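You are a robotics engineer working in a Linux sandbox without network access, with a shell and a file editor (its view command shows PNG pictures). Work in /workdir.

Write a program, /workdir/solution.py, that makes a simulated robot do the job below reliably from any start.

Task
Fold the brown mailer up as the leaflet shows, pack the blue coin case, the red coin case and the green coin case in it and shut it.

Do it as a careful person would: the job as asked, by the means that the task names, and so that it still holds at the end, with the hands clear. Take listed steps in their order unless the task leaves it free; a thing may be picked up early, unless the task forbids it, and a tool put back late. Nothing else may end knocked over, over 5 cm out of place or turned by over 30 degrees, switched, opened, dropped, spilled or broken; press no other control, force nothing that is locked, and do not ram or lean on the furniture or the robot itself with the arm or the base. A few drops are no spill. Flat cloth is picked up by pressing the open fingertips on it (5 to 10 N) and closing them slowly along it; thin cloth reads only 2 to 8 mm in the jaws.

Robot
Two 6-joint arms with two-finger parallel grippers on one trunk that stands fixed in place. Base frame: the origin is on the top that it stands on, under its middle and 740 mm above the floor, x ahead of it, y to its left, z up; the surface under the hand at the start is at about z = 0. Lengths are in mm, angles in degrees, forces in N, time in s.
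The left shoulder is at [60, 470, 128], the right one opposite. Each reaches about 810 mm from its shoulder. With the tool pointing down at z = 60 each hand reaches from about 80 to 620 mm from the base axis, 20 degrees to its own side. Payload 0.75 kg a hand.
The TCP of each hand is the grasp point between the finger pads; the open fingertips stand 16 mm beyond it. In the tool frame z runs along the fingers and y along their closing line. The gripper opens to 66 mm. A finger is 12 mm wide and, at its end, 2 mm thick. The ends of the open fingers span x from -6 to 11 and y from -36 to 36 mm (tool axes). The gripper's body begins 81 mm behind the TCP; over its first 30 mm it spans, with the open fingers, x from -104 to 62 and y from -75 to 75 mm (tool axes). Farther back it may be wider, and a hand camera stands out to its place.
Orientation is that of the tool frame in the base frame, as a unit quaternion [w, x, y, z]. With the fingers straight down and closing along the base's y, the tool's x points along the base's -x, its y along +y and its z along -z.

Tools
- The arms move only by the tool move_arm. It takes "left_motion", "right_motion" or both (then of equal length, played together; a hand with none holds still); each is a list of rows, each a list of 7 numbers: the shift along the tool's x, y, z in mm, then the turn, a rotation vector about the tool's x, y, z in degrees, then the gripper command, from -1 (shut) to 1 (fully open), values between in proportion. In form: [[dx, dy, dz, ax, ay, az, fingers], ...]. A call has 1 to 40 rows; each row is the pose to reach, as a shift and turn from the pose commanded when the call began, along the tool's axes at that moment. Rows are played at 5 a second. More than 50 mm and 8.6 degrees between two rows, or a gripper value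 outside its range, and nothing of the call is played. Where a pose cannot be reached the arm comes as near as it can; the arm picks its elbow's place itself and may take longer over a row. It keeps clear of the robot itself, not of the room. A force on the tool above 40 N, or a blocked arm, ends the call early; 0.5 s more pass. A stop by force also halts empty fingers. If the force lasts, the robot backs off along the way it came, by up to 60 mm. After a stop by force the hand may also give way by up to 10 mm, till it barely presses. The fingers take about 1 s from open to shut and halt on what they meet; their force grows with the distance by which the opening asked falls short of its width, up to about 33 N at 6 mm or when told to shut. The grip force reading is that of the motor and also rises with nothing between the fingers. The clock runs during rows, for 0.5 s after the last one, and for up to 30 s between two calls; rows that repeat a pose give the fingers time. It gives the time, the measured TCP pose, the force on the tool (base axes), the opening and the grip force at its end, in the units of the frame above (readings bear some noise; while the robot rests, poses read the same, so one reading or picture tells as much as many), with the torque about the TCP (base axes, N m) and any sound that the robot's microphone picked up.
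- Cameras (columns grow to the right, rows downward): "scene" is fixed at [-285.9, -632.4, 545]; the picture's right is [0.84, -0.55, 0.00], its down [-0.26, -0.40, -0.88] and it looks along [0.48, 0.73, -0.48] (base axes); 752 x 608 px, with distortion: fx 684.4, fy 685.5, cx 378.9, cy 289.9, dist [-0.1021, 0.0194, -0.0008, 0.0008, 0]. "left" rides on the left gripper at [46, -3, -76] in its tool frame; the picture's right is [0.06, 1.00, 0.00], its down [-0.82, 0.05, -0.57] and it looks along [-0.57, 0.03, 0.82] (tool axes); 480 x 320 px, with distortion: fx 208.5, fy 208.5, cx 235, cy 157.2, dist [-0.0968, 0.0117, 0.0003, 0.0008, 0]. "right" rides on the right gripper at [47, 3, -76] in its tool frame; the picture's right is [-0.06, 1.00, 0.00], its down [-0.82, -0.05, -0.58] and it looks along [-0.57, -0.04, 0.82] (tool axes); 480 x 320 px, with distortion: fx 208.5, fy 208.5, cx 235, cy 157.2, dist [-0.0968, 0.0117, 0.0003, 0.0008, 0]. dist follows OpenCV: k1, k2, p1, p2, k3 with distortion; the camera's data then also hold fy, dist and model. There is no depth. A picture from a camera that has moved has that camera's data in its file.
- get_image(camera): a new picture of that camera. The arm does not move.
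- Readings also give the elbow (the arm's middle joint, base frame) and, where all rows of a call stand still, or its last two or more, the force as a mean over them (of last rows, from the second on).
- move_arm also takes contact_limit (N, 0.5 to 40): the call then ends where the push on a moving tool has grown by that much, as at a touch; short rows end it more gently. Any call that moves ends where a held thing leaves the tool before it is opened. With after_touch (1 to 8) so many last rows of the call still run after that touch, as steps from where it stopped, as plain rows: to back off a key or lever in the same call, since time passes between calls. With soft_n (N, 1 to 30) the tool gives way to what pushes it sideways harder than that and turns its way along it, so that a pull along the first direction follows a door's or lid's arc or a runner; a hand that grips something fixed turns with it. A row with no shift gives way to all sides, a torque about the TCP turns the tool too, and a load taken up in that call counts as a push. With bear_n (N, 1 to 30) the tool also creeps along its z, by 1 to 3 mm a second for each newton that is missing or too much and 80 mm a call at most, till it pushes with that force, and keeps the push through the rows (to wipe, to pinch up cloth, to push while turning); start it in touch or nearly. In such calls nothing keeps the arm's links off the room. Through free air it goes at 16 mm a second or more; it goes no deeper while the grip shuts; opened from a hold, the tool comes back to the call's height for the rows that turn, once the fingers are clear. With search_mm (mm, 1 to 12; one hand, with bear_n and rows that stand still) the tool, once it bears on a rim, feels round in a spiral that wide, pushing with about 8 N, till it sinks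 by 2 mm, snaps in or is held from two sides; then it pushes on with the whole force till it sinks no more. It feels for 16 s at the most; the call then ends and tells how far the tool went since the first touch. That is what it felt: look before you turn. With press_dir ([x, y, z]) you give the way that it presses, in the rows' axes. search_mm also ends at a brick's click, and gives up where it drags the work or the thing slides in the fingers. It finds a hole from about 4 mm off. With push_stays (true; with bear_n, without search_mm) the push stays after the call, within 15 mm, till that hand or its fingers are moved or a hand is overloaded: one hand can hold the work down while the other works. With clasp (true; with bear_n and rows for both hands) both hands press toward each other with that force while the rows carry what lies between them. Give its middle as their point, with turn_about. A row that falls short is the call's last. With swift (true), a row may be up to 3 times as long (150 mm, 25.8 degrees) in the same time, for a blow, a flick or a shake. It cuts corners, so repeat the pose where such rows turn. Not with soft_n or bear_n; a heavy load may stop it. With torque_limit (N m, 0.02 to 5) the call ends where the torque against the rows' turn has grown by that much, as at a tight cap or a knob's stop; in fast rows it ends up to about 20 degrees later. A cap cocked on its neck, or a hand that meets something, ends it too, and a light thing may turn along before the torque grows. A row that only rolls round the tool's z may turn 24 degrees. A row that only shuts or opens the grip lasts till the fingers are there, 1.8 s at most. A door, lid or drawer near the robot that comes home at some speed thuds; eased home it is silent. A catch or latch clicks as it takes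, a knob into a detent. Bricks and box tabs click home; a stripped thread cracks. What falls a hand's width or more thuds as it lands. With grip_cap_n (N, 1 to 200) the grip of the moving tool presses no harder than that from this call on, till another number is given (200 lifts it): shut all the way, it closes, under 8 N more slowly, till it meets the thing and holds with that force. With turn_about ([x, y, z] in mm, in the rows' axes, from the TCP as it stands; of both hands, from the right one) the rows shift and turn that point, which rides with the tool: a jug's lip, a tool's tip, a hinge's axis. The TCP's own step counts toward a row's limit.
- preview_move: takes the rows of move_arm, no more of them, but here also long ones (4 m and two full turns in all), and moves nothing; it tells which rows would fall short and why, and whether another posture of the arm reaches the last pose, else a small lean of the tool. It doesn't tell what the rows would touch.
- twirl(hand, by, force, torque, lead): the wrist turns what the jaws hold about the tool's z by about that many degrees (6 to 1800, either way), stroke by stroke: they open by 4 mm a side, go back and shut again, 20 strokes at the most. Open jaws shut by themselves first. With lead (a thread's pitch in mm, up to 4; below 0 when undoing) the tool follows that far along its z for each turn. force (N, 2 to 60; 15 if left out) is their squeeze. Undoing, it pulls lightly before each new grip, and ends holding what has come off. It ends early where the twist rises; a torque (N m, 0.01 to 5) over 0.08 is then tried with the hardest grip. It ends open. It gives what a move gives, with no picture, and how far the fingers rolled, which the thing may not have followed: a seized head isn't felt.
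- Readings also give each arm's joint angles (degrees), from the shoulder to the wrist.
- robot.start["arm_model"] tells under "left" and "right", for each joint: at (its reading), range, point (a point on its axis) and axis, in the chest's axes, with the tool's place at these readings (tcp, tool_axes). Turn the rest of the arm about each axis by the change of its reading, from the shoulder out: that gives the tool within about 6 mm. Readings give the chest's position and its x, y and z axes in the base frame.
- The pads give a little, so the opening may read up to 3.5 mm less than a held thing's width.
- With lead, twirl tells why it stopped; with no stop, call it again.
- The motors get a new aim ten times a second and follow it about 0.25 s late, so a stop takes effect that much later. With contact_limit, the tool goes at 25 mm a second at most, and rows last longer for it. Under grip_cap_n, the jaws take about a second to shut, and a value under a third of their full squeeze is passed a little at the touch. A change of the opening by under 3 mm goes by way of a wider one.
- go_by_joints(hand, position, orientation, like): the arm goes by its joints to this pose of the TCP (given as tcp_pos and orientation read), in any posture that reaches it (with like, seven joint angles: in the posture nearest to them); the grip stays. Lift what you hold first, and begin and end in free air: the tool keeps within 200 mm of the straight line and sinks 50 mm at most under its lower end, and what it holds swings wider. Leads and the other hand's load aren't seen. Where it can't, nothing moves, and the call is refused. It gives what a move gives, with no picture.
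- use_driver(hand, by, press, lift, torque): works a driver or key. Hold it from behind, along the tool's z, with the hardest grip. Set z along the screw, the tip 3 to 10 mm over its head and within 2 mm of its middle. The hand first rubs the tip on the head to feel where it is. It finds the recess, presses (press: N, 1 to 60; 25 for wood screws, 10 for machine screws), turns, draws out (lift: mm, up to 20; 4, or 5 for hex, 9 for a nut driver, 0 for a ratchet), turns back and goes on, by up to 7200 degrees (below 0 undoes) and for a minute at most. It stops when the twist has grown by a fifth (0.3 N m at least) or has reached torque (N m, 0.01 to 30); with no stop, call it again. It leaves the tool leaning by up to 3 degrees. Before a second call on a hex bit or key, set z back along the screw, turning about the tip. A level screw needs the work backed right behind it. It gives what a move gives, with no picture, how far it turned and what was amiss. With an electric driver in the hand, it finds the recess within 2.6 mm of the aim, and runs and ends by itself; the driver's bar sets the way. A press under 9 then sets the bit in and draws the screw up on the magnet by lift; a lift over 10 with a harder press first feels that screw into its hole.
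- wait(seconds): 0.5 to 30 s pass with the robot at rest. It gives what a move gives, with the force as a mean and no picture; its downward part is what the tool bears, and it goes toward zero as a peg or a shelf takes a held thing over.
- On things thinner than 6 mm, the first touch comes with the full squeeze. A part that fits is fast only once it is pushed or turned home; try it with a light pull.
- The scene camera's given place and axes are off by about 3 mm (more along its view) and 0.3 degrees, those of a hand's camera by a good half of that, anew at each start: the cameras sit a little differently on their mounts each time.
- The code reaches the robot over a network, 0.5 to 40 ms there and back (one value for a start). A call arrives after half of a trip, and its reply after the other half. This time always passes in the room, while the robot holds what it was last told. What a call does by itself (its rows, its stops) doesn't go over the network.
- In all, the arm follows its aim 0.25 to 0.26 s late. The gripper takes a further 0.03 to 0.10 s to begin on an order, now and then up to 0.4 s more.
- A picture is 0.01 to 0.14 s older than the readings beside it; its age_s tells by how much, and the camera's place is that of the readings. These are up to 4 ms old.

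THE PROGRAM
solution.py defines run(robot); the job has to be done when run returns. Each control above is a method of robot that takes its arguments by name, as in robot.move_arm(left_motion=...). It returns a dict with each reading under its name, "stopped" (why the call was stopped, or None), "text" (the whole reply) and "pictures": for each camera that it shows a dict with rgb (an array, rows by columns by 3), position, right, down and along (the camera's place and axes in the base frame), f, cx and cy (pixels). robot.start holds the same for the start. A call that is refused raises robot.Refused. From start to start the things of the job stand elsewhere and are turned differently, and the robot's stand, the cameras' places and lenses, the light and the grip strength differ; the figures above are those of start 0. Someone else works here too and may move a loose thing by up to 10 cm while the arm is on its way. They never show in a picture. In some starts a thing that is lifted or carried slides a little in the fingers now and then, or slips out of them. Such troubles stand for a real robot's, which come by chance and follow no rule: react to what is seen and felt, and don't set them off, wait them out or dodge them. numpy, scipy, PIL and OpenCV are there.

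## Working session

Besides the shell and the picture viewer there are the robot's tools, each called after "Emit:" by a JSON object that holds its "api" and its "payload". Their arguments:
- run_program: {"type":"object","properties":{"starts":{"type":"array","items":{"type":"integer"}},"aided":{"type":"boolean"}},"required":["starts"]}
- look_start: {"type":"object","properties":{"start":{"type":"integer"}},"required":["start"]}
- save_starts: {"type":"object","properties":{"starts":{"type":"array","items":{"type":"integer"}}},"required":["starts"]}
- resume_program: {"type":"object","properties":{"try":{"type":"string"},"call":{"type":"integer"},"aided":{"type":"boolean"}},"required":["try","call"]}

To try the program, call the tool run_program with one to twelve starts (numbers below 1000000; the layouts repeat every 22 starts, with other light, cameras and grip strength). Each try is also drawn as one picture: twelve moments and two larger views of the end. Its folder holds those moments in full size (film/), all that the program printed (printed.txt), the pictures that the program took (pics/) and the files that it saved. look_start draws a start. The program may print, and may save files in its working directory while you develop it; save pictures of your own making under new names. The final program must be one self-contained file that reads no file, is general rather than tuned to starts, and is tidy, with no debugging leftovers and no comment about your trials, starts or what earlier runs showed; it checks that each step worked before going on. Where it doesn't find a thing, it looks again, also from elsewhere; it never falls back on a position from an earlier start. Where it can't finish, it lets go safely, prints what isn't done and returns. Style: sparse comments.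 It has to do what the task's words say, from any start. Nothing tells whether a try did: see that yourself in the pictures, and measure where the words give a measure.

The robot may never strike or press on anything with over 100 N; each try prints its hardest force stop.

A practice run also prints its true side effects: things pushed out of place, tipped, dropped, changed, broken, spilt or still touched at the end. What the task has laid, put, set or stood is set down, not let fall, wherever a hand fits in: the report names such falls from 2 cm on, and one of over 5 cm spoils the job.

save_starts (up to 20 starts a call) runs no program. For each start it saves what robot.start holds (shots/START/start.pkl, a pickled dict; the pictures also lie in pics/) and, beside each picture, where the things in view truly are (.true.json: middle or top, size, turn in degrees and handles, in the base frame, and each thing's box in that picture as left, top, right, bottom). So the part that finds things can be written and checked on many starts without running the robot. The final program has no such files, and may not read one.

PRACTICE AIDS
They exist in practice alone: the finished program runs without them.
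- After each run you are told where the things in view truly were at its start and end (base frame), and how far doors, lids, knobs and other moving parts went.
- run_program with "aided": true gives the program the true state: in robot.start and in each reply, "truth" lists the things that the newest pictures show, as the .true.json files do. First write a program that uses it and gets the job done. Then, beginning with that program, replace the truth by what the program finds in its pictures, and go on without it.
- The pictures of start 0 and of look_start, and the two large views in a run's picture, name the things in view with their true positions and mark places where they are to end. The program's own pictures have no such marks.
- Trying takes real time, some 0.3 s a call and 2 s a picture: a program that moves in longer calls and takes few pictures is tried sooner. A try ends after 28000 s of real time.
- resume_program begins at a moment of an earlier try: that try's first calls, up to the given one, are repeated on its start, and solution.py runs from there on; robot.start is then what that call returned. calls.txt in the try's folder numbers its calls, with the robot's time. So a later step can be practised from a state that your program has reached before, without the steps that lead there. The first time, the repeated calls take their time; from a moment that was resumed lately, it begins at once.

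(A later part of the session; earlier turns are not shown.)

```bash
cd /workdir && cat src/job.py
```

```text
def knots(x, table):
    table = np.array(table, float)
    return [np.interp(x, table[:, 0], column) for column in table[:, 1:].T]

def span(a, b, step): return np.linspace(a, b, int(np.ceil(abs(b - a) / step)) + 1)

def cs(deg): return np.array([np.cos(np.radians(deg)), np.sin(np.radians(deg))])

def raised(x, by): return np.r_[x[:2], x[2] + by, x[3:]]

def backed(x, by): return np.r_[x[:3] - held(*x[3:6])[:, 2] * by, x[3:]]

def reaching(arm, x, slack=22):
    """Leans a pose toward the arm's shoulder as far as its reach requires."""
    x, home = x.copy(), SHOULDER[arm.hand]
    way = (home - x[:3])[:2] / np.linalg.norm((home - x[:3])[:2])
    while np.linalg.norm(backed(x, HAND + 16)[:3] - home) > UPPER + FORE - slack and np.hypot(*x[4:6]) < 50:
        x[4:6] += way
    return x

def loaded(x, force): return np.r_[x[:7], force]

def by_finger(x, way):
    """Moves a pose so that the inner edge of the finger that lies toward this way comes to its point."""
    y = held(*x[3:6])[:, 1]
    return np.r_[x[:3] - y * np.sign(y @ way) * x[6] / 2, x[3:]]

def squared(x, way):
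    """Rolls a pose until its closing line lies square to this way."""
    R = held(*x[3:6])
    return x + np.eye(len(x))[3] * np.degrees(np.arctan(-(R[:, 1] @ way) / (R[:, 0] @ way)))

class Job:
    def __init__(self, robot):
        self.robot, self.rig = robot, Rig(robot)
        self.left, self.right = self.rig.left, self.rig.right
        self.place = np.zeros(3)
        self.angles = {}
        self.table_edge = -66.

    def at(self, u, v, z, cam, lu=0, lv=0, gap=0, side=1, place=None):
        """A pose given in the box's frame; on side -1 it is mirrored to the box's right."""
        x, y, yaw = self.place if place is None else place
        B = rz(yaw)
        return np.r_[B @ [u, side * v, z] + [x, y, 0], side * cam + yaw, B[:2, :2] @ [lu, side * lv], gap, 0, 0, 0]

    def way(self, u, v, z=0): return rz(self.place[2]) @ [u, v, z]

    def on(self, name, point, angles):
        """Where a point of a panel, given on the flat blank, is at these angles."""
        R, t = fold({**self.angles, **angles})[name]
        return R @ point + t

    def hold(self, arm, pose, *via, force=20.):
        arm.travel(*via, raised(pose, 4))
        arm.press(pose[2], force)

    def push_down(self, arm, pose, *via, force=20.):
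        """Holds a panel that springs up from the table."""
        arm.travel(*via, raised(pose, 22))
        arm.follow([pose], step=6)
        arm.bear(pose[2], force)

    def let_go(self, arm):
        arm.follow([arm.unload()], step=6)

    def drag(self, arm, local, goal):
        start = self.place.copy()
        arm.follow([loaded(self.at(*local, place=start + (goal - start) * t), arm.aim[7:])
                    for t in np.linspace(0, 1, 9)[1:]], step=10, turn=4)
        self.place = np.array(goal, float)

    def edge_poses(self, pose):
        """pose makes a hand's pose from the way out of a crease, the height, the outward lean and the opening.
        Gives the way out, and the pose that puts the outer finger's tip at a distance and angle from the crease."""
        out = pose(201, 0, 0, 0)[:3] - pose(200, 0, 0, 0)[:3]
        def arc(r, angle, lean, gap, back=0):
            c, s = cs(angle)
            return by_finger(pose(back + r * c + 1.2 * s, 1.5 + r * s - 1.2 * c, lean, gap), out)
        return out, arc

    def get_under(self, arm, pose, reach):
        _, arc = self.edge_poses(pose)
        arm.follow([arc(reach + 6, 8, 36, 50), arc(reach + 4, 3, 36, 50), arc(reach - 9, 4, 36, 50), arc(reach - 13, 10, 36, 50)], step=7)

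    def turn_up(self, arm, pose, reach, end, seconds):
        _, arc = self.edge_poses(pose)
        def behind(angle): return arc(reach - 13, angle, *knots(angle, [(16, 42, 50), (30, 36, 50), (70, 30, 34), (90, 30, 26)]))
        arm.follow([behind(a) for a in span(16, end, 6)], step=7)
        self.rest(seconds)
        self.look('held', arm)
        arm.follow([behind(a) for a in span(end, .55 * end, 8)], step=10)

    def rest(self, seconds): self.rig.last = self.robot.wait(seconds=seconds)

    def free_of_cloth(self):
        L, R = self.left, self.right
        self.look('start')
        edge = np.array([self.at(u, v, 0, 0)[:2] for u, v in [(255, -76), (266, -71), *[(271, v) for v in range(-60, 61, 10)], (266, 71), (255, 76)]])
        under = edge[edge[:, 0] > 368]
        if not len(under):
            L.swing(self.at(0, 0, 130, 0, -12, 0, 66))
            R.swing(np.array([260, -60, 170, -170, 10, -25, 66]))
            return
        v = np.clip((under.mean(0) - self.place[:2]) @ self.way(0, 1)[:2], -45, 45)
        spot = self.at(271 + 15, v, 2, 180, -3, 3, 66)
        L.swing(raised(spot, 110))
        grip = reaching(R, np.array([self.place[0] + 85, min(self.place[1] - 15, 210), CARD, -95, 0, -15, 0, 0, 0, 0]))
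        R.swing(backed(grip, 110) - [0, 20, 0, 0, 0, 0, 0, 0, 0, 0])
        self.hold(L, spot, raised(spot, 35), force=8)
        self.hold(R, grip, force=26)
        self.look('cloth held', L, keep=True)
        for _ in range(4):
            if self.place[0] < self.table_edge + 95: break
            R.follow([R.moved(dx=self.table_edge + 75 - self.place[0])], step=19)
            self.look('drawn out', R, scene=True)
        L.follow([L.moved(dx=45)], step=12)
        self.let_go(L)
        self.let_go(R)
        R.travel(backed(R.aim, 50), np.array([240, -110, 150, -150, 5, -25, 66, 0, 0, 0]))
        L.travel(L.moved(dz=90), self.at(130, 0, 130, 90, -15, 0, 66), self.at(20, 10, 100, 0, -8, 8, 66))
        self.look('drawn out', L, scene=True)

    def lay_out(self):
        L = self.left
        def off():
            self.hook = 27 * np.sign(self.place[2] - 8)
            return np.array([self.table_edge - 26 - self.at(-112, self.hook, 0, 0)[0], 205 + max(self.place[2], 0) - self.place[1]])
        if (np.abs(off()) < [6, 10]).all(): return
        self.hold(L, self.at(20, 10, CARD, 0, -8, 8, 0), force=24)
        for _ in range(5):
            move = off()
            if (np.abs(move) < [5, 10]).all(): break
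            L.follow([L.moved(*(move * 1.1 + 3 * move / np.linalg.norm(move)))], step=16)
            self.look('dragged by %s' % move, L)
        self.let_go(L)

    def front_wall(self):
        L, R = self.left, self.right
        hold = (-170 - self.place[2], *(rz(-self.place[2])[:2, :2] @ [25, -33]))
        def pose(a, z, lean, gap): return self.at(-55.5 - a, self.hook, z, 90, -lean, 0, gap)
        out, arc = self.edge_poses(pose)
        def below(inward): return by_finger(pose(56.5 - inward, -13, 50, 50), out)
        L.travel(self.at(-40, -10, 60, 45, -20, 0, 50), raised(below(-12), 45))
        spot = self.at(22, -32, CARD, *hold)
        self.hold(R, spot, backed(spot, 150), backed(spot, 45))
        self.look('holding', R, L)
        L.follow([below(-12), below(12), arc(43.5, 0, 50, 50), arc(43.5, 16, 42, 50)], step=9)
        self.look('begun', L)
        self.turn_up(L, pose, 56.5, 148, 6)
        L.travel(self.at(-70, -10, 85, 90, -15, 0, 34))
        self.angles['front'] = 90
        self.look('front free', L)
        self.need('front wall', 60)

    def to_station(self):
        L, R = self.left, self.right
        self.let_go(R)
        R.travel(backed(R.aim, 50), np.array([215, 20, 90, -150, 10, -32, 0, 0, 0, 0]))
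        self.pinch_front(L, 45)
        self.carry(L, np.array([55, 194, 21.]))

    def pinch_front(self, arm, v):
        self.grip = (-55.5, v, 30, 90, 0, 0, 0)
        grip = lambda z, gap: self.at(-55.5, v, z, 90, 0, 0, gap)
        arm.travel(grip(72, 34))
        arm.follow([grip(30, 34)], step=14)
        arm.follow([grip(30, 0)] * 2)
        self.look('pinched', arm, keep=True)

    def carry(self, arm, goal):
        self.drag(arm, self.grip, goal)
        self.look('shifted to %s' % goal, arm, keep=True)

    def release_front(self, arm):
        arm.follow([self.at(*self.grip[:6], 25)])
        arm.travel(raised(self.at(*self.grip[:6], 25), 55))

    def crease_back(self):
        L, R = self.left, self.right
        hold = (-160, 8, -41)
        self.hold(R, self.at(84, -58, CARD, *hold), self.at(90, -95, 45, *hold))
        def tilted(a):
            c, s = cs(a)
            return self.at(55.5 - 111 * c + 30 * s, self.grip[1], 111 * s + 30 * c, 90, .6 * a, 0, 0)
        L.follow([tilted(a) for a in span(0, 15, 4)], step=12)
        self.look('half', L, keep=True)
        L.follow([tilted(a) for a in span(15, 30, 4)], step=12)
        self.look('top', L, R, keep=True)
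        L.follow([tilted(a) for a in span(30, 8, 4)], step=14)
        self.let_go(R)
        R.travel(self.at(40, -165, 60, *hold))
        L.follow([tilted(a) for a in span(8, 0, 4)], step=14)
        self.look('creased', L, R, keep=True)
        self.release_front(L)
        self.look('released', L, R)
        self.need('back wall', 3)

    def back_wall(self):
        L, R = self.left, self.right
        hold = (-180, 8, -36)
        def pose(a, z, lean, gap): return self.at(55.5 + a, np.interp(a, [-150, 100], [0, -35]), z, 90, lean, np.interp(a, [-100, 200], [18, -6]), gap)
        _, arc = self.edge_poses(pose)
        L.travel(self.at(110, 20, 135, 90, 0, 0, 30), arc(230, 20, 25, 50))
        self.push_down(R, self.at(-5, -150, CARD, *hold), self.at(10, -160, 55, *hold))
        self.look('side held', L, R)
        def behind(a, r=None):
            reach, lean, gap = knots(a, [(30, 200, 38, 50), (70, 200, 30, 34), (90, 200, 25, 26), (150, 203, -10, 26)])
            return arc(r or reach, a, lean, gap)
        L.follow([behind(12, 230), behind(4, 228), behind(4, 203), behind(12)], step=9)
        self.look('under', L)
        L.follow([behind(a) for a in span(12, 45, 5)], step=14)
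        self.look('lid 45', L, R)
        L.follow([behind(a) for a in span(45, 100, 5)], step=18)
        self.look('lid 100', L, R)
        L.follow([behind(a) for a in span(100, 153, 5)], step=18)
        self.rest(6)
        self.look('lid held', L, R)
        L.follow([behind(a) for a in span(153, 82, 5)], step=25)
        L.travel(L.moved(dz=40))
        self.angles.update(back=80, lid=8)
        self.look('lid free', L, R)
        self.let_go(R)
        R.travel(self.at(10, -190, 60, *hold))

    def press_back(self):
        L, R = self.left, self.right
        hold = (-180, 8, -36)
        self.push_down(R, self.at(-5, -150, CARD, *hold), self.at(10, -160, 55, *hold))
        def behind(angle, off=1, force=0.):
            c, s = cs(angle)
            x = self.at(*self.on('lid', [145, -15, -off], {'back': angle}), 90, max(136 - angle, -8), 0, 0)
            return loaded(x, force * self.way(-s, 0, c))
        now = self.angles['back']
        L.travel(self.at(130, -15, 235, 90, 25, 0, 0), behind(now, 45))
        self.look('behind', L)
        L.follow([behind(now)] + [behind(a, force=2.5) for a in span(now + 10, 153, 6)], step=12)
        self.rest(6)
        self.look('back held', L, R, keep=True)
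        L.follow([behind(a) for a in span(153, 80, 6)], step=14)
        L.travel(behind(80, 45), self.at(130, -15, 235, 90, 25, 0, 0))
        self.look('back free', L, R)
        self.let_go(R)
        R.travel(self.at(10, -190, 60, *hold))

    def take_front(self, arm, side, v, lean, goal):
        """Pinches the front wall away from the side that is to be folded, brings the box to its goal and holds it down."""
        self.grip = (-56.5, -side * v, 30, side * 90, -1.5, -side * lean, 0)
        pose = self.at(self.grip[0] - 6, *self.grip[1:6], 50)
        arm.travel(raised(pose, 50))
        arm.follow([pose], step=14)
        arm.follow([self.at(*self.grip)] * 2)
        self.angles['front'] = 88
        self.look('pinched', arm, keep=True)
        self.carry(arm, np.array(goal, float))
        arm.follow([loaded(arm.aim, [0, 0, -10])])

    def shift_box(self, arm, goal):
        """Carries the box that this hand holds by the front wall to another place."""
        start, goal, hand = self.place.copy(), np.array(goal, float), arm.aim.copy()
        def carried(t):
            place = start + (goal - start) * t
            B = rz(place[2] - start[2])[:2, :2]
            return np.r_[place[:2] + B @ (hand[:2] - start[:2]), hand[2] + 2, hand[3] + place[2] - start[2], B @ hand[4:6], 0, 0, 0, 0]
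        arm.follow([carried(t) for t in np.linspace(0, 1, 9)], step=10, turn=4)
        arm.follow([loaded(raised(arm.aim, -2), [0, 0, -10])])
        self.place = goal
        self.look('shifted', arm)

    def ear(self, arm, name, side, cams):
        back = name == 'back ear'
        leans = np.c_[(0, 90, 162), cams, [(-8, 53), (-25, 35), (-36, 9)] if back else [(-9, 38), (-16, 37), (6, 31)]]
        def pose(angle, r=38, off=5):
            tip = self.on((name, 1), [78 if back else -84, 89.8 + r, -off], {(name, 1): angle})
            return self.at(*tip, *knots(angle, leans), 0, side)
        arm.travel(*[] if back else [self.at(-20, 165, 85, .7 * cams[0], -15, 30, 0, side)], pose(-8, 85, 13))
        self.look('before ' + name, arm)
        arm.follow([pose(-8, 38, 13)] + [pose(a) for a in span(0, 90, 10)], step=12)
        self.look(name + ' 90', arm, keep=True)
        arm.follow([pose(a) for a in span(90, 162, 10)], step=10)
        self.rest(3)
        self.look(name + ' held', arm, keep=True)
        arm.follow([pose(a) for a in span(162, 75, 10)], step=12)
        arm.travel(pose(60, 85))
        self.look(name + ' free', arm)

    def right_back(self, arm, side):
        """Folding an ear leans the back wall out; this stands it up again by that ear."""
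        def pose(angle, gap):
            return self.at(*self.on(('back ear', 1), [55.5 + 26, 89.8 + 33, 1.5], {'back': angle, ('back ear', 1): 88}), 0, 17 - .55 * angle, 3, gap, side)
        now = self.angles['back']
        arm.travel(reaching(arm, backed(pose(now, 36), 45)))
        arm.follow([pose(now, 36), pose(now, 0), pose(now, 0)], step=12)
        self.look('ear pinched', arm, keep=True)
        arm.follow([loaded(pose(a, 0), [0, 0, -4]) for a in span(now, 91, 4)], step=5, turn=4)
        self.look('ear down', arm, keep=True)
        arm.follow([pose(89, 30), pose(89, 30)])
        arm.travel(backed(arm.aim, 55))
        self.look('back righted', arm, scene=True)

    def side_wall(self, arm, holder, side, u, lean, skew):
        def pose(turn, lv, gap, finger=1, r=38, force=0.):
            angles = dict(zip([('outer', 1), ('top', 1), ('inner', 1)],
                              knots(turn, [(0, 0, 0, 0), (90, 90, 0, 0), (160, 90, 55, 15), (200, 90, 80, 30), (270, 90, 90, 90)])))
            cam, lu = knots(turn, [(0, skew, -4), (90, .4 * skew, lean), (168, .4 * skew, lean - 8), (200, 0, lean - 8), (260, 0, lean)])
            cam *= lv > 0
            x = by_finger(self.at(*self.on(('inner', 1), [u, 158.2 + r, 0], angles), cam, lu, lv, gap, side), finger * self.way(0, side))
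            c, s = cs(turn)
            return loaded(x, force * self.way(0, -side * s * (finger > 0), c))
        def behind(turn):
            lv, gap, force = knots(turn, [(4, 45, 60, 0), (45, 36, 50, 1), (90, 30, 30, 1.5), (110, 30, 30, 2.5), (168, 32, 28, 3)])
            return pose(turn, lv, gap, force=force)
        def astride(turn):
            inner = (pose(turn, 0, 0)[:3] - self.at(0, 0, 0, 0)[:3]) @ self.way(0, side)
            return pose(turn, 0, np.interp(turn, [185, 215, 245], [110, 102, 97]) - inner, -1, force=3)
        arm.travel(raised(pose(0, 45, 60, r=70), 45))
        self.look('before flap', arm)
        down = holder.aim.copy()
        pivot, roll = self.at(0, -93, 0, 0, side=side)[:3], 5.5 * side
        holder.follow([np.r_[pivot + rot(self.way(1, 0), roll) @ (down[:3] - pivot) + [0, 0, 3], down[3], down[4:6] + self.way(0, -roll)[:2], 0, 0, 0, 0]], step=10, turn=2)
        arm.follow([raised(pose(0, 45, 60, r=70), 8)], step=12)
        self.look('lifted', arm, keep=True)
        arm.follow([raised(pose(0, 45, 60), 8)], step=10)
        holder.follow([down], step=10, turn=2)
        self.look('hooked', arm)
        arm.follow([behind(t) for t in span(6, 90, 6)], step=12)
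        self.look('flap up', arm, holder)
        arm.follow([behind(t) for t in span(90, 168, 10)], step=8)
        self.look('rolled', arm, keep=True)
        arm.follow([pose(168, 28, 0, force=3), pose(168, 0, 0, force=3), astride(170), astride(170)], step=8)
        self.look('astride', arm, keep=True)
        arm.follow([astride(t) for t in span(170, 225, 8)], step=7)
        self.look('half down', arm, keep=True)

    def click_home(self, arm, side, u, lean):
        """Squeezes the double wall and rocks the hand, which lifts the tabs over the floor and sinks them in their slots."""
        def pose(v, z, lv, gap, down=0):
            return loaded(by_finger(self.at(u, v, z, 0, lean, lv, gap, side), self.way(0, -side)), [0, 0, -down])
        def shut(lv, down):
            x = pose(84.9, 24, lv, 10 + .6 * max(-lv, 0), down)
            return np.r_[x[:6], 0, x[7:]]
        arm.follow([pose(66, 28, -6, 38), pose(75, 24.5, -9, 29), pose(84.9, 24, -9, 15.5, 3)], step=5)
        heard = arm.follow([shut(-9, 6)] * 3)
        self.look('squeezed', arm, keep=True)
        for _ in range(3):
            heard += arm.follow([shut(3, 4)], turn=3)
            self.look('rocked out', arm, keep=True)
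            heard += arm.follow([shut(-12, 8)], turn=3)
            self.look('rocked in', arm, keep=True)
            if heard.count('click') > 1: break
        else:
            raise Stuck('the tabs did not click in')
        arm.follow([np.r_[arm.aim[:6], 24, arm.aim[7:]]] * 2)
        arm.follow([self.at(u, 89.9, 26, 0, lean, 0, 34, side)])
        arm.travel(self.at(u - 12, 89.9, 80, 0, lean, 0, 34, side))
        self.look('side free', arm)

    def take_side(self, arm, side, u=-13, lean=-21, z=28):
        """Pinches a finished side wall and holds the box down by it."""
        pose = self.at(u, 89.9, z, 0, lean, 0, 36, side)
        arm.travel(backed(pose, 52))
        arm.follow([pose], step=14)
        arm.follow([self.at(u, 89.9, z, 0, lean, 0, 0, side)] * 2)
        arm.follow([loaded(np.r_[arm.aim[:2], arm.pose[2], arm.aim[3:]], [0, 0, -10])])
        self.look('side pinched', arm)

    def let_wall_go(self, arm):
        arm.follow([np.r_[arm.aim[:7], 0, 0, 0], np.r_[arm.aim[:6], 34, 0, 0, 0]])
        arm.travel(backed(arm.aim, 55))

    def right_hold(self):
        L, R = self.left, self.right
        self.look('begin', R, scene=True)
        R.travel(raised(R.aim, 40), np.array([280, -20, 110, -150, 10, -32, 0, 0, 0, 0]))
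        R.swing(self.at(60, 230, 110, 60, -5, 48, 0, -1, place=(152, 193, 39)))
        L.travel(self.at(100, 30, 250, 90, 10, 0, 34), self.at(-10, 50, 250, 90, 0, 0, 34), self.at(-70, 60, 170, 90, -10, 10, 34))
        L.swing(self.at(-62, 60, 130, -90, -6, 25, 34))
        self.take_front(L, -1, 54, 29, (152, 193, 39))

    def right_ears(self):
        L, R = self.left, self.right
        self.ear(R, 'back ear', -1, (60, 28, 2))
        R.travel(self.at(0, 175, 80, 40, -15, 35, 30, -1))
        self.shift_box(L, (146, 171, 49))
        self.look('lean', R)
        self.right_back(R, -1)
        self.ear(R, 'front ear', -1, (55, 65, 75))

    def right_wall(self):
        self.side_wall(self.right, self.left, -1, -10, -12, 44)

    def right_click(self):
        self.click_home(self.right, -1, -10, -12)

    def left_hold(self):
        L, R = self.left, self.right
        self.angles.update({('outer', -1): 90, ('top', -1): 80, ('inner', -1): 100, ('back ear', -1): 90, ('front ear', -1): 90})
        self.let_wall_go(L)
        L.travel(self.at(-40, 130, 110, -45, -15, 30, 34), self.at(-10, 190, 100, 0, -10, 35, 0))
        self.take_side(R, -1)
        self.shift_box(R, (110, 152, 64))

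    def left_ears(self):
        self.left.travel(self.at(40, 205, 80, 4, -8, 48, 0))
        self.ear(self.left, 'back ear', 1, (4, 4, 5))
        self.ear(self.left, 'front ear', 1, (5, 0, -5))

    def left_wall(self):
        self.side_wall(self.left, self.right, 1, -12, -10, 0)
        self.click_home(self.left, 1, -12, -10)
        self.angles.update({('outer', 1): 90, ('top', 1): 80, ('inner', 1): 100, ('back ear', 1): 90, ('front ear', 1): 90})

    def to_packing(self):
        L, R = self.left, self.right
        L.travel(self.at(-10, 130, 130, 0, -8, 0, 34), np.array([40, 265, 250, 60, -5, -5, 34, 0, 0, 0]))
        self.shift_box(R, (146, 128, 61))
        self.let_wall_go(R)
        R.travel(np.array([235, -40, 110, 20, -14, -5, 66, 0, 0, 0]))

    def case_grip(self, colour):
        x, y, z, yaw = self.cases[colour]
        home = SHOULDER['right'][:2]
        azimuth = np.degrees(np.arctan2(y - home[1], x - home[0]))
        def room(pose):
            body = np.array([[a, b, c] for a, c in ((62, -90), (-110, -108), (-110, -160), (0, -96)) for b in np.linspace(-62, 62, 5)])
            at = (body @ held(*pose[3:6]).T + pose[:3])[:, :2]
            return min(np.hypot(*at.T).min() - 23, np.hypot(*(at - home).T).min() - 125, 45)
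        options = []
        for turn in range(0, 360, 90 if colour == 'green' else 180):
            along = (yaw + turn - azimuth) % 360 - 360
            cam = azimuth + np.clip(along, -349, -11)
            pose = np.array([x, y, z - 5, cam, *(-15 * cs(cam)), 66, 0, 0, 0])
            options.append((room(pose) - abs(cam - 60) / 30 - abs(cam - azimuth - along), pose))
        return max(options, key=lambda o: o[0])[1]

    def pack(self, colour, v, floor):
        R = self.right
        clear = lambda cam, z, gap: np.array([225, -110, z, cam, *(-15 * cs(cam)), gap, 0, 0, 0])
        grip = self.case_grip(colour)
        R.travel(*[clear(cam, 100, 66) for cam in span(30, grip[3], 45)], raised(grip, 70))
        self.look('over ' + colour, R)
        grip = self.case_grip(colour)
        R.follow([raised(grip, 25), grip], step=14)
        self.look('at ' + colour, R)
        R.follow([np.r_[grip[:6], 0, 0, 0, 0]] * 2)
        self.look('holding ' + colour, R)
        spot = self.at(2, v, floor + 3, 0, -15, 0, 0)
        turns = [clear(cam, 40, 0) for cam in span(grip[3], 35, 25)]
        R.follow([R.moved(dz=33)] + turns + [self.at(-35, -150, 45, -15, -15, 4, 0), self.at(-20, -130, 76, -10, -15, 3, 0), self.at(0, v, 76, 0, -15, 0, 0)], step=25, turn=8)
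        self.look('over box', R)
        R.follow([raised(spot, 5)], step=14)
        R.follow([spot], step=3)
        self.look('down', R)
        R.follow([R.moved(gap=54)] * 2)
        self.look('let go', R)
        R.travel(raised(R.aim, 78 - floor), self.at(-15, -110, 100, -12, -15, 0, 66))
        self.look('packed', R)

    def pack_blue(self): self.pack('blue', 27, CARD)
    def pack_red(self): self.pack('red', -27, CARD)
    def pack_green(self): self.pack('green', 0, CARD + 16)

    def to_lid(self):
        R = self.right
        self.take_side(R, -1)
        self.shift_box(R, (226, 150, 3))

    def wing(self, arm, side):
        def pose(angle, r=40, off=None):
            lid, away, gap, lu, lv = knots(angle, [(0, 3, 5, 0, 15, 58), (45, 11, 4, 30, 8, 62), (90, 5, 1, 60, 0, 65), (125, 0, 0, 42, 0, 66), (160, 0, 0, 16, 0, 67), (168, 0, 0, 10, 0, 67)])
            tip = self.on(('wing', 1), [113.4 + 54, 82 + r, -(off or away)], {('wing', 1): angle, 'lid': self.angles['lid'] + lid})
            return by_finger(self.at(*tip, 90, lu, lv, gap, side), self.way(-1, 0))
        arm.travel(pose(0, 85, 16))
        self.look('before wing', arm)
        arm.follow([pose(0, 40, 16)] + [pose(a) for a in span(0, 45, 10)], step=10)
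        self.look('wing 45', arm, keep=True)
        arm.follow([pose(a) for a in span(45, 90, 10)], step=10)
        self.look('wing 90', arm, keep=True)
        arm.follow([pose(a) for a in span(90, 168, 10)], step=8)
        self.rest(4)
        self.look('wing held', arm, keep=True)
        arm.follow([pose(a) for a in span(168, 130, 5)], step=4)
        self.look('wing 130', arm, keep=True)
        arm.follow([pose(a) for a in span(130, 105, 5)], step=4)
        self.look('wing 105', arm, keep=True)
        arm.follow([backed(arm.aim, 16)], step=4)
        self.look('wing off', arm, keep=True)
        arm.travel(backed(arm.aim, 60))
        self.look('wing free', arm)

    def left_wing(self):
        self.left.travel(self.at(-20, 140, 240, 75, 10, 5, 0), self.at(70, 175, 190, 90, 15, 40, 0))
        self.wing(self.left, 1)
        self.angles['wing', 1] = 92

    def right_wing(self):
        L, R = self.left, self.right
        L.travel(self.at(-10, 160, 150, 60, 0, 25, 36), self.at(-45, 110, 100, 10, -25, 0, 36))
        self.take_side(L, 1, -8, -36, 37)
        self.let_wall_go(R)
        R.travel(self.at(-20, 170, 120, 45, -5, 30, 0, -1), self.at(50, 190, 130, 90, 12, 48, 0, -1))
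        self.wing(R, -1)
        self.angles['wing', -1] = 92

    def to_closing(self):
        L, R = self.left, self.right
        R.travel(self.at(70, 200, 130, 130, 25, 40, 50, -1))
        self.shift_box(L, (202, 127, -20))
        R.travel(self.at(130, -110, 90, -180, 45, -20, 50))
        stop = self.at(*self.on('back', [55.5 + 36, -14, -2], {}), -186, 47, -14, 50)
        stop = squared(stop, self.way(1, 0))
        stop[:3] += self.way(9, 0)
        R.follow([stop + np.r_[self.way(25, 0, 8), np.zeros(7)], stop], step=12)
        self.look('backstop', R)
        self.let_wall_go(L)

    def tuck(self):
        L = self.left
        def pose(angle, gap, r=20):
            lid = np.interp(angle, [50, 100], [self.angles['lid'], 3])
            tip = self.on('tuck', [221.1 + r, 0, 1.5], {'tuck': angle, 'lid': lid})
            return self.at(*tip, 90, 90 - self.angles['back'] - lid - angle, 4, gap)
        L.travel(self.at(-70, 110, 170, 30, -25, 0, 40), self.at(-30, 40, 260, 90, -10, 4, 40), pose(0, 40, 75))
        self.look('over tuck', L)
        L.follow([pose(0, 40), pose(0, 0), pose(0, 0)], step=12)
        self.look('tuck pinched', L, keep=True)
        L.follow([pose(a, 0) for a in span(0, 50, 10)], turn=6)
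        self.look('tuck 50', L, keep=True)
        L.follow([pose(a, 0) for a in span(50, 100, 10)], turn=6)
        self.rest(2)
        self.look('tuck held', L, keep=True)
        L.follow([pose(a, 0) for a in span(100, 60, 10)], turn=6)
        L.follow([pose(60, 40), pose(60, 40), pose(60, 40, 80)], step=14)
        self.look('tuck free', L)
        self.angles['tuck'] = 55

    def close(self):
        L = self.left
        def pose(k, off=1, gap=50):
            tuck, lid, lean = knots(k, [(0, 55, self.angles['lid'], 25), (1, 90, 25, 10), (2, 102, 50, -12), (3, 104, 70, -30), (4, 95, 82, -33)])
            tip = self.on('tuck', [221.1 + 26, 0, -off], {'tuck': tuck, 'lid': lid})
            return by_finger(self.at(*tip, 90, lean, 4, gap), self.way(-1, 0))
        L.travel(self.at(-30, 0, 250, 90, -10, 4, 50), pose(0, 25))
        self.look('over lid', L)
        for k in range(4):
            L.follow([pose(k + t) for t in np.linspace(0, 1, 6)], step=7, turn=4)
            self.look('closing %d' % (k + 1), L, keep=True, scene=True)

    def press_lid(self):
        L, R = self.left, self.right
        def pose(total, lean, gap, force=0.):
            tip = self.on('lid', [113.4 + 67, 0, 0], {'lid': total - self.angles['back']})
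            return loaded(by_finger(self.at(*tip, 90, lean, 4, gap), self.way(1, 0)), [0, 0, -force])
        L.follow([pose(166, -20, 52, 1)], step=4, turn=3)
        self.look('rolled', L, keep=True, scene=True)
        L.follow([pose(169, -16, 66, 2), pose(180, -12, 66, 6)], step=4, turn=3)
        self.look('pressed', L, keep=True, scene=True)
        self.rest(6)
        L.follow([raised(L.unload(), 10)], step=4)
        self.look('eased', L, keep=True, scene=True)
        L.travel(raised(L.aim, 70))
        R.travel(backed(R.aim, 50))
        self.rest(10)
        self.look('done', L, R, scene=True)

    STEPS = ('free_of_cloth', 'lay_out', 'front_wall', 'to_station', 'crease_back', 'back_wall', 'press_back', 'right_hold', 'right_ears', 'right_wall', 'right_click', 'left_hold', 'left_ears', 'left_wall',
             'to_packing', 'pack_blue', 'pack_red', 'pack_green', 'to_lid', 'left_wing', 'right_wing', 'to_closing', 'tuck', 'close', 'press_lid')
```

```bash
cd /workdir && cat src/e8.py; cat s2.py; cat s4.py; cat data.py; cat tv.py; cat last.sh all.sh; ls runs | tail -30
```

```text
import pickle
def run(robot):
    rig = Rig(robot); L, R = rig.left, rig.right; out = []
    def shot(tag, *names):
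        for c in names:
            r = robot.get_image(camera=c)
            out.append(dict(tag=tag, cam=c, pic=r['pictures'][c], read={k: v for k, v in rig.last.items() if k not in ('pictures', 'truth')}, truth=r.get('truth')))
    try:
        R.swing(np.array([200, -190, 230, 0, -18, -5, 66.])); shot('F', 'right')
        L.swing(np.array([90, 240, 250, 90, 0, -20, 66.])); shot('A', 'left', 'scene')
        L.travel(np.array([120, 200, 220, 165, 12, 0, 66., 0, 0, 0])); shot('B', 'left')
        L.travel(np.array([110, 220, 240, 90, 0, 0, 66., 0, 0, 0]), np.array([130, 200, 200, 10, -18, 5, 66., 0, 0, 0])); shot('C', 'left')
        L.travel(np.array([230, 330, 260, 60, 0, 0, 66., 0, 0, 0]))
        R.travel(np.array([230, -60, 200, 10, -10, -15, 66., 0, 0, 0]), np.array([200, 110, 170, 10, -12, -28, 66., 0, 0, 0])); shot('D', 'right')
        R.travel(np.array([220, 60, 190, -60, 0, -20, 66., 0, 0, 0]), np.array([170, 110, 170, -160, 20, -25, 66., 0, 0, 0])); shot('E', 'right')
        R.travel(np.array([230, -60, 200, -120, 0, -10, 66., 0, 0, 0]), np.array([150, -200, 200, -70, -5, 15, 66., 0, 0, 0])); shot('G', 'right')
    except Exception as e: print('ERR', repr(e))
    pickle.dump(out, open('survey.pkl', 'wb'))
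from tv import *
import copy
PL=[0,1,5]
ims=[];labs=[]
for n in sys.argv[1].split(','):
    D={(d['tag'] if d['cam']!='scene' else 'S'):d for d in pickle.load(open(f'runs/050_start{n}/survey.pkl','rb'))}
    m=[t for d in D.values() for t in d['truth'] or [] if t['name']=='brown mailer'][0]; true=np.array([*m['centre'][:2],(m['yaw']+270)%360-180])
    T=Tracker(); T.x[PL]=90,200,5; S={k:Shot(d['cam'],d['pic'],d['read']) for k,d in D.items()}
    t0=time.time(); C=T.search(S['A'],130,60); t1=time.time(); res=[]
    for c in C:
        T.expect(PL,c,[8,8,4]); x,P,panel,share=T.fit([S['A']]); res.append((T.score,x,P,share))
    if 0: print(n,'true',true,'cands',np.array(C[0])-true,[round(r[0]) for r in res],[round(r[3].mean(),2) for r in res],f'{t1-t0:.1f}s {time.time()-t1:.1f}s')
    _,x,_,_=max(res,key=lambda r:r[0]); T.expect(PL,x[PL],[60,60,30]); T.x,T.P,*_=T.fit([S['A']],x); line=f'   A {T.x[PL]-true}'
    for k in 'SBCDE':
        for h in HANDS: T.expect(PLAY[h],0,PLAY_SPREAD)
        T.x,T.P,panel,share=T.fit([S[k]]); line+=f' {k} {T.x[PL]-true} {len(share)}/{share.mean():.2f}'
    print(n,line); print('      L',T.x[ZERO['left']],T.x[MOUNT['left']][:3],'R',T.x[ZERO['right']],T.x[MOUNT['right']][:3],'sd',T.spread(PL))
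from tv import *
ims=[];labs=[]
for n in '0,1,2,4,8,9,10,12,13,17'.split(','):
    D={(d['tag'] if d['cam']!='scene' else 'S'):d for d in pickle.load(open(f'runs/050_start{n}/survey.pkl','rb'))}
    T={t['name']:t for d in D.values() for t in d['truth'] or []}
    for k in 'FGAS':
        c=Cam(D[k]['pic']); uv=c.project(np.array(T['red coin case']['centre'])).astype(int)
        im=np.pad(c.rgb,((200,200),(200,200),(0,0))); u,v=np.clip(uv,0,[c.w,c.h])+200
        ims.append(im[v-90:v+90,u-115:u+115]); labs.append(n+k)
sheet(ims,8,labels=labs)
"""Logged hand pictures with readings and truth."""
import pickle,glob,json,numpy as np
def name_of(k):
    k=k.replace('brown mailer ','')
    s=1 if k.startswith('left ') else -1 if k.startswith('right ') else 0
    n={'outer wall':'outer','inner wall':'inner','wall top':'top','lid wing':'wing','back wall':'back','front wall':'front','tuck flap':'tuck'}.get(k.split(' ',1)[1] if s else k,k.split(' ',1)[1] if s else k)
    return (n,s) if s else n
def load(run):
    d=glob.glob(f'/workdir/runs/{run}*')[0]; log=pickle.load(open(d+'/log.pkl','rb')); marks=pickle.load(open(d+'/marks.pkl','rb'))
    notes=open(d+'/notes.txt').read().split('\n'); n0=int([l for l in notes if l.startswith('==')][0].split()[2])
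    tags={m[0]:m for m in marks}; out=[]; last=log[0][2]; ang={}; place=None
    for i,(name,kw,r) in enumerate(log):
        for t in r.get('truth') or []:
            if 'now' in t and t['name'].startswith('brown mailer'): ang[name_of(t['name'])]=t['now']
            if t['name']=='brown mailer': place=t
        if name!='get_image':
            last=r; continue
        m=next((tags[k] for k in range(n0+i,n0+i+3) if k in tags),None)
        out.append(dict(run=d.split('/')[-1],n=n0+i,tag=m and m[1],cam=kw['camera'],pic=r['pictures'][kw['camera']],read=last,truth=r.get('truth'),angles=dict(ang),box=place,mark=m))
    return out
"""Offline helpers for the tracker."""
import time,sys,pickle
for f in 'kin cam box par eye'.split(): exec(open(f'/workdir/src/{f}.py').read())
from data import *
from sheet import sheet
np.set_printoptions(precision=1,suppress=True,linewidth=200)
def truth_state(d,T):
    b=d['box']; x=T.x
    x[:6]=[*b['centre'][:2],0,0,0,(b['yaw']+270)%360-180]
    for n,i in ANGLE.items(): x[i]=d['angles'].get(n,0)
    return x
def overlay(T,shot,x,share=None,col=(0,255,0),im=None,sc=1):
    im=cv2.resize(shot.cam.rgb,None,fx=sc,fy=sc,interpolation=cv2.INTER_CUBIC) if im is None else im
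    panel,uv,along,line,width,J=T.edges(shot,x)
    if len(uv)<1: return im
    at,worth=shot.peaks(uv,along,line,width,6); ok=((np.abs(at)<np.hypot(1.2,.7*width)[:,None])*worth).max(1)>.3
    for p,a,o,l in zip(uv,along,ok,line):
        p=(p+.5)*sc-.5
        cv2.line(im,tuple(np.int32((p-a*1.5*sc)*16)),tuple(np.int32((p+a*1.5*sc)*16)),((0,255,255) if l else col) if o else (255,0,255),1,cv2.LINE_AA,4)
    return im
def masked(shot,sc=1):
    im=shot.cam.rgb.copy(); e=cv2.morphologyEx(shot.free.astype(np.uint8),cv2.MORPH_GRADIENT,np.ones((2,2)))>0; im[e]=(60,90,255)
    return cv2.resize(im,None,fx=sc,fy=sc,interpolation=cv2.INTER_CUBIC)
#!/bin/bash
cd /workdir; R=$(ls -dt runs/*/ | head -1); ln -sfn /workdir/$R last; date +%T; echo $R; cut -c1-260 last/notes.txt | tail -${1:-80}
#!/bin/bash
# all.sh N [pattern]: notes of the last N runs
cd /workdir; date +%T; for R in $(ls -d runs/*/ | sort | tail -$1); do echo "### $R"; grep -E "${2:-.}" $R/notes.txt | cut -c1-${3:-220}; done; ln -sfn /workdir/$R last
035_start17
035_start6
036_start14
036_start17
036_start7
037_start7
038_start7
039_start7
040_start7
041_start7
042_start7
043_start7
044_start7
045_start7
046_start7
047_start7
048_start7
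049_start7
050_start0
050_start1
050_start10
050_start12
050_start13
050_start14
050_start17
050_start2
050_start3
050_start4
050_start8
050_start9
```

```bash
cd /workdir && cat fake.py; cat des3.py; cat t7.py; cat s5.py
```

```text
"""Runs the job against a kinematic stand-in and reports the least clearances."""
import sys,pickle,subprocess,os
import des3, numpy as np
from des3 import clear
subprocess.run(['python3','/workdir/mk.py','out=/tmp/sol.py']+[a for a in sys.argv[1:] if a.startswith(('until','parts','snap'))],check=True,stdout=subprocess.DEVNULL)
opt=dict(a.split('=') for a in sys.argv[1:])
G={}; exec(open('/tmp/sol.py').read(),G)
class Fake:
    fake=1
    class Refused(Exception): pass
    def __init__(s,n):
        s.start=pickle.load(open(f'/workdir/shots/{n}/start.pkl','rb')); s.r=dict(s.start); s.t=0; s.job=None
        import json,glob
        for f in glob.glob(f'/workdir/shots/{n}/**/*.true.json',recursive=True):
            d=json.load(open(f)); d=d if isinstance(d,list) else d.get('things',d)
            for t in d:
                if t['name']=='brown mailer': s.place0=np.array([*t['centre'][:2],(t['yaw']+270)%360-180],float)
        s.frames=[]
    def look(s,job,tag):
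        if tag=='start': job.place=s.place0.copy()
        if tag.startswith('drawn'): job.place[0]=22
        if tag.startswith('dragged'): job.place[:2]+=[job.table_edge-26-job.at(-112,job.hook,0,0)[0],205+max(job.place[2],0)-job.place[1]]
        s.frames.append(des3.scene(job.angles,[des3.H(s.local(job,a.aim)) for a in (job.left,job.right)]))
    def local(s,job,x):
        B=G['rz'](job.place[2]); return [*(B.T@(x[:3]-[*job.place[:2],0])),x[3]-job.place[2],*(B[:2,:2].T@x[4:6]),x[6]]
    def wait(s,seconds): s.t+=seconds; return dict(s.r,t=s.t,text='',stopped=None)
    def go_by_joints(s,hand,**kw):
        s.t+=2; p,R=np.array(kw['position']),G['q2R'](kw['orientation']); s.r[hand+'_tcp_pos']=p.tolist(); s.r[hand+'_orientation']=kw['orientation']; s.r[hand+'_joint angles']=kw['like']
        return dict(s.r,t=s.t,text='',stopped=None)
    def move_arm(s,**kw):
        job=s.job
        if 'snap' in opt and not s.t: s.r=dict(job.rig.last)
        for a in (job.left,job.right):
            if a.hand+'_motion' not in kw: continue
            s.t+=(len(kw[a.hand+'_motion'])*.2+.5)/sum(k.endswith('motion') for k in kw)
            p,R=G['fk'](a.hand,a.q_aim); z=a.aim[2]
            s.r[a.hand+'_tcp_pos']=p.tolist(); s.r[a.hand+'_orientation']=G['R2q'](R); s.r[a.hand+'_joint angles']=np.insert(a.q_aim,2,0).tolist()
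            s.r[a.hand+'_ft_force']=[0,0,3-a.aim[9] if a.aim[9] else 3+(9 if any(f.function=='touch' and z<f.frame.f_locals['z'] for f in inspect.stack()) else 0)]; s.r[a.hand+'_finger_gap']=max(a.aim[6],getattr(s,'gap',0))
        return dict(s.r,t=s.t,text='heard: click'*any(f.function=='click_home' for f in inspect.stack()),stopped=None)
fk=Fake(int(opt.get('start',7))); lim=float(opt.get('lim',12))
init=G['Job'].__init__
def init2(self,robot): init(self,robot); fk.job=self
G['Job'].__init__=init2
play=G['Rig'].play
import inspect
def play2(self,rows,**kw):
    job=fk.job; n=max(map(len,rows.values())); worst={}; F=des3.fold(job.angles)
    for i in range(n if not any(f.function in ('drag','shift_box') for f in inspect.stack()) else 0):
        hands={a.hand:fk.local(job,(rows[a][min(i,len(rows[a])-1)] if a in rows else a.aim)) for a in (job.left,job.right)}
        for k,v in clear(job.angles,hands,job.place[:2],job.place[2],F=F).items():
            if k[0] in 'LR' and not any(a.hand[0].upper()==k[0] for a in rows): continue
            if '/' in k and k[0] in 'LR' and not kw.get('swift') and k.split('/')[1][0] in 'f': continue
            if v<worst.get(k,(lim,))[0]: worst[k]=(v,i)
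    if worst:
        fr=[f for f in inspect.stack()[1:] if 'self' in f.frame.f_locals and f.frame.f_locals['self'] is job]
        print(f'  t={fk.t:.0f}','<'.join(f.function for f in fr),'swift' if kw.get('swift') else '',f'n={n}',' '.join(f'{k}={v:.0f}@{i}' for k,(v,i) in sorted(worst.items(),key=lambda t:t[1])[:6]))
    return play(self,rows,**kw)
G['Rig'].play=play2
miss=G['Arm'].miss.fget
def miss2(self):
    f=inspect.stack()[1]
    return f.frame.f_locals['out']*9 if f.function=='pry' else miss(self)
G['Arm'].miss=property(miss2)
os.makedirs('/tmp/fk',exist_ok=True); os.chdir('/tmp/fk'); G['run'](fk); print(''.join(l for l in open('notes.txt') if 'click' not in l[-8:])[-1500:])
from geo import *
exec(open('src/paths.py').read())
from des2 import H, sheet
def nm(n): return n if isinstance(n,str) else n[0]+'RL'[n[1]>0]
def seg(a,b,n=14): return a+(b-a)*np.linspace(0,1,n)[:,None]
def arm_world(hand,x,c,yaw):
    p,R,g=H(x); B=rz(yaw); p=B@p+[*c,0]; R=B@R
    q=ik(hand,p-R@TIP,R)
    if q is None: return None
    pts=chain(hand,q)[0]
    return dict(p=p,R=R,g=g,q=q,links=np.vstack([seg(pts[1],pts[2]),seg(pts[2],pts[3])]),D=np.linalg.norm(pts[3]-SHOULDER[hand]),rad=np.linalg.norm((pts[3]-SHOULDER[hand])[:2]),
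        pts=np.vstack([h[2] for h in hulls(g).values()])@R.T+p)
def clear(A,hands,c,yaw,touch={},F=None):
    F=F or fold(A); o={}; W={}
    for h,x in hands.items():
        w=W[h]=arm_world(h,x,c,yaw); k=h[0].upper()
        if w is None: o[k+':reach']=-50; continue
        o[k+':reach']=(604-w['D'])*1.0; o[k+':near']=(w['rad']-135)*.6
        o[k+':lim']=min((w['q']-LIMITS[:,0]).min(),(LIMITS[:,1]-w['q']).min())*2
        P=w['pts']; r=np.hypot(P[:,0],P[:,1])
        o[k+':pole']=min((r-np.where(P[:,2]<70,52,23)).min(),np.hypot(*w['links'][:,:2].T).min()-23-32)
        for hh,S in SHOULDER.items():
            r=np.hypot(*(P[:,:2]-S[:2]).T); o[k+':base'+hh[0]]=np.where(P[:,2]<200,r-np.where(P[:,2]<40,125,105),99).min()
        o[k+':table']=to_table(*H(x))[0]
        T=np.array([[415,y,z] for y in (363,394,425,456) for z in (20,50,70,84)]); o[k+':tubes']=dist(T,w['p'],w['R'],w['g'])[0]-14
        T=np.array([[350,y,7] for y in (363,394,425)]); o[k+':caps']=dist(T,w['p'],w['R'],w['g'])[0]-18
        p,R,g=H(x)
        for n,(Q,t) in F.items():
            X=CL[n]@Q.T+t
            if X[:,2].max()<4: continue
            d,part=dist(X,p,R,g,above=touch.get((h,n),0))
            if (h,n) in touch and part.startswith('f'): d+=10
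            if d<60: o[f'{k}:{nm(n)}/{part}']=d-1.5
    for n,(Q,t) in F.items():
        X=(CL[n]@Q.T+t)@rz(yaw).T+[*c,0]; X=X[X[:,2]>20]
        if len(X): o['card:'+nm(n)+'/base']=np.hypot(*(X[:,:2]-[60,470]).T).min()-105; o['card:'+nm(n)+'/pole']=np.hypot(*X[:,:2].T).min()-45
    if len(W)==2 and all(W.values()):
        d,k=hand_hand(H(hands['left']),H(hands['right'])); o['hands/'+k]=d
        a,b=W['left'],W['right']
        o['links']=min(dist(a['links'],b['p'],b['R'],b['g'])[0]-32,dist(b['links'],a['p'],a['R'],a['g'])[0]-32,np.linalg.norm(a['links'][:,None]-b['links'],axis=2).min()-64)
    return o
def show(tag,o,n=5,lim=40): print(tag,' '.join(f'{k}={v:.0f}' for k,v in sorted(o.items(),key=lambda t:t[1])[:n] if v<lim))
def optimise(make,x0,sig,c,yaw,it=150,cap=30,seed=0,lo=None,hi=None):
    rng=np.random.default_rng(seed); x0=np.array(x0,float); sig=np.array(sig,float)
    def sc(x):
        v=np.array([min(v,cap) for A,hands,touch in make(x) for v in clear(A,hands,c,yaw,touch).values()])
        return -np.log(np.exp(-v[v<cap]/5).sum()+1e-9)*5-.3*(((x-x0)/(sig+1e-9))**2).mean()
    x=x0; b=sc(x)
    for i in range(it):
        y=x+sig*rng.normal(size=len(x))*(rng.random(len(x))<.45)*(1-.75*i/it)
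        if lo is not None: y=np.clip(y,lo,hi)
        s=sc(y)
        if s>b: x,b=y,s
    print('best',x.round(),round(b,1))
    for A,hands,touch in make(x): show('  '+str({nm(k):round(v) for k,v in A.items()}),clear(A,hands,c,yaw,touch))
    return x
import pickle,numpy as np,sys
from scipy.optimize import minimize
np.set_printoptions(precision=2,suppress=True,linewidth=200)
R=[r for r in pickle.load(open('/tmp/rows.pkl','rb')) if r['share']>.52 and r['n']>70]
# thin out repeats of one posture
seen=set(); rows=[]
for r in R:
    k=(r['key'],tuple(np.round(r['q']/4)))
    if k not in seen: seen.add(k); rows.append(r)
keys=sorted({r['key'] for r in rows}); print(len(rows),keys)
W=np.array([[0,0,0,0],[1,.7,.3,0],[0,.7,.3,0],[0,0,.3,.05],[0,0,.3,.05],[0,0,0,.05]])
def feats(r,mode):
    tau=(r['lev']*W).sum(1); out=[]
    for j in range(1,6):
        if 'g' in mode: out.append((f'g{j}',j,tau[j]/W[j].sum()))
        if 's' in mode: out.append((f's{j}',j,np.tanh(tau[j]/W[j].sum()/.08)))
    return out
def solve(mode,play,show=False,zs=np.array([.6,.6,.8,1.5,1.5,3])):
    nf=len(feats(rows[0],mode)); n=12*len(keys)+nf
    pr=np.r_[np.tile(np.r_[zs,1.2,1.2,1.8,.2,.2,.2],len(keys)),np.ones(nf)*2]
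    H=np.diag(1/pr**2); g=np.zeros(n); c=0; As=[]
    for r in rows:
        A=np.zeros((6,n)); k=12*keys.index(r['key']); A[:,k:k+6]=r['Mz']; A[:,k+6:k+12]=r['Mm']
        for i,(_,j,v) in enumerate(feats(r,mode)): A[:,12*len(keys)+i]=r['Mz'][:,j]*v
        S=r['S']+r['Mz']@np.diag(play**2)@r['Mz'].T; Li=np.linalg.inv(S)
        H+=A.T@Li@A; g+=A.T@Li@r['z']; c+=r['z']@Li@r['z']+np.linalg.slogdet(S)[1]; As.append(A)
    th=np.linalg.solve(H,g); nll=.5*(c-g@th+np.linalg.slogdet(H)[1]+2*np.log(pr).sum())
    if show:
        sd=np.sqrt(np.diag(np.linalg.inv(H)))
        for i,k in enumerate(keys): print(k,th[12*i:12*i+6],th[12*i+6:12*i+12])
        print({f[0]:(round(th[12*len(keys)+i],2),round(sd[12*len(keys)+i],2)) for i,f in enumerate(feats(rows[0],mode))})
        res=np.array([r['t']-A@th for r,A in zip(rows,As)]); print('res rms',res.std(0))
    return nll
for mode in ('','g','s','gs'):
    o=minimize(lambda p:solve(mode,np.exp(p)),np.log([.15,.15,.2,.3,.3,.3]),method='L-BFGS-B',bounds=[(-4,1)]*6,options=dict(maxiter=15))
    print(mode,o.fun,np.exp(o.x)); solve(mode,np.exp(o.x),True)
from tv import *
from scipy.optimize import least_squares
exec(open('src/find.py').read())
import copy
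PL=[0,1,5]
for n in '0,1,2,3,4,8,9,10,12,13,14,17'.split(','):
    D={(d['tag'] if d['cam']!='scene' else 'S'):d for d in pickle.load(open(f'runs/050_start{n}/survey.pkl','rb'))}
    Tr={t['name']:t for d in D.values() for t in d['truth'] or []}
    m=Tr['brown mailer']; true=np.array([*m['centre'][:2],(m['yaw']+270)%360-180])
    T=Tracker(); S={k:Shot(d['cam'],d['pic'],d['read']) for k,d in D.items()}; T.expect(PL,true,[.3,.3,.3])
    for k in 'SCAGFDE':
        for h in HANDS: T.expect(PLAY[h],0,PLAY_SPREAD)
        x,P,panel,share=T.fit([S[k]])
        if len(share)>30 and share.mean()>.48: T.x,T.P=x,P
    for h in HANDS: T.expect(PLAY[h],0,PLAY_SPREAD)
    for k in 'SFG':
        cam=copy.copy(S[k].cam); cam.p,cam.C,_=T.camera(S[k],T.x); line=f'{n:2} {k}'
        for c in CASES:
            t=Tr[c+' coin case']; t0=time.time(); e,sh,x=find_case(S[k],cam,c,4); per=90 if c=='green' else 180
            d=np.array(t['centre'])-cam.p; line+=f' | {c[0]} {np.degrees(np.arctan2(np.hypot(*d[:2]),-d[2])):.0f}°'
            err=lambda x:np.r_[x[:2]-t["centre"][:2],(x[2]-t["yaw"]+per/2)%per-per/2].round(0).astype(int).tolist()
            if x is not None: line+=f' {e:.2f} {sh:.2f} {err(x)}'
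            if k in 'FG':
                e,sh,x=find_case(S[k],cam,c,4,np.r_[t['centre'][:2],t['yaw']]+[5,-4,3]); line+=f' N {e:.2f} {err(x)}'
        print(line.replace(', ',','))
print(time.time()-t0)
```

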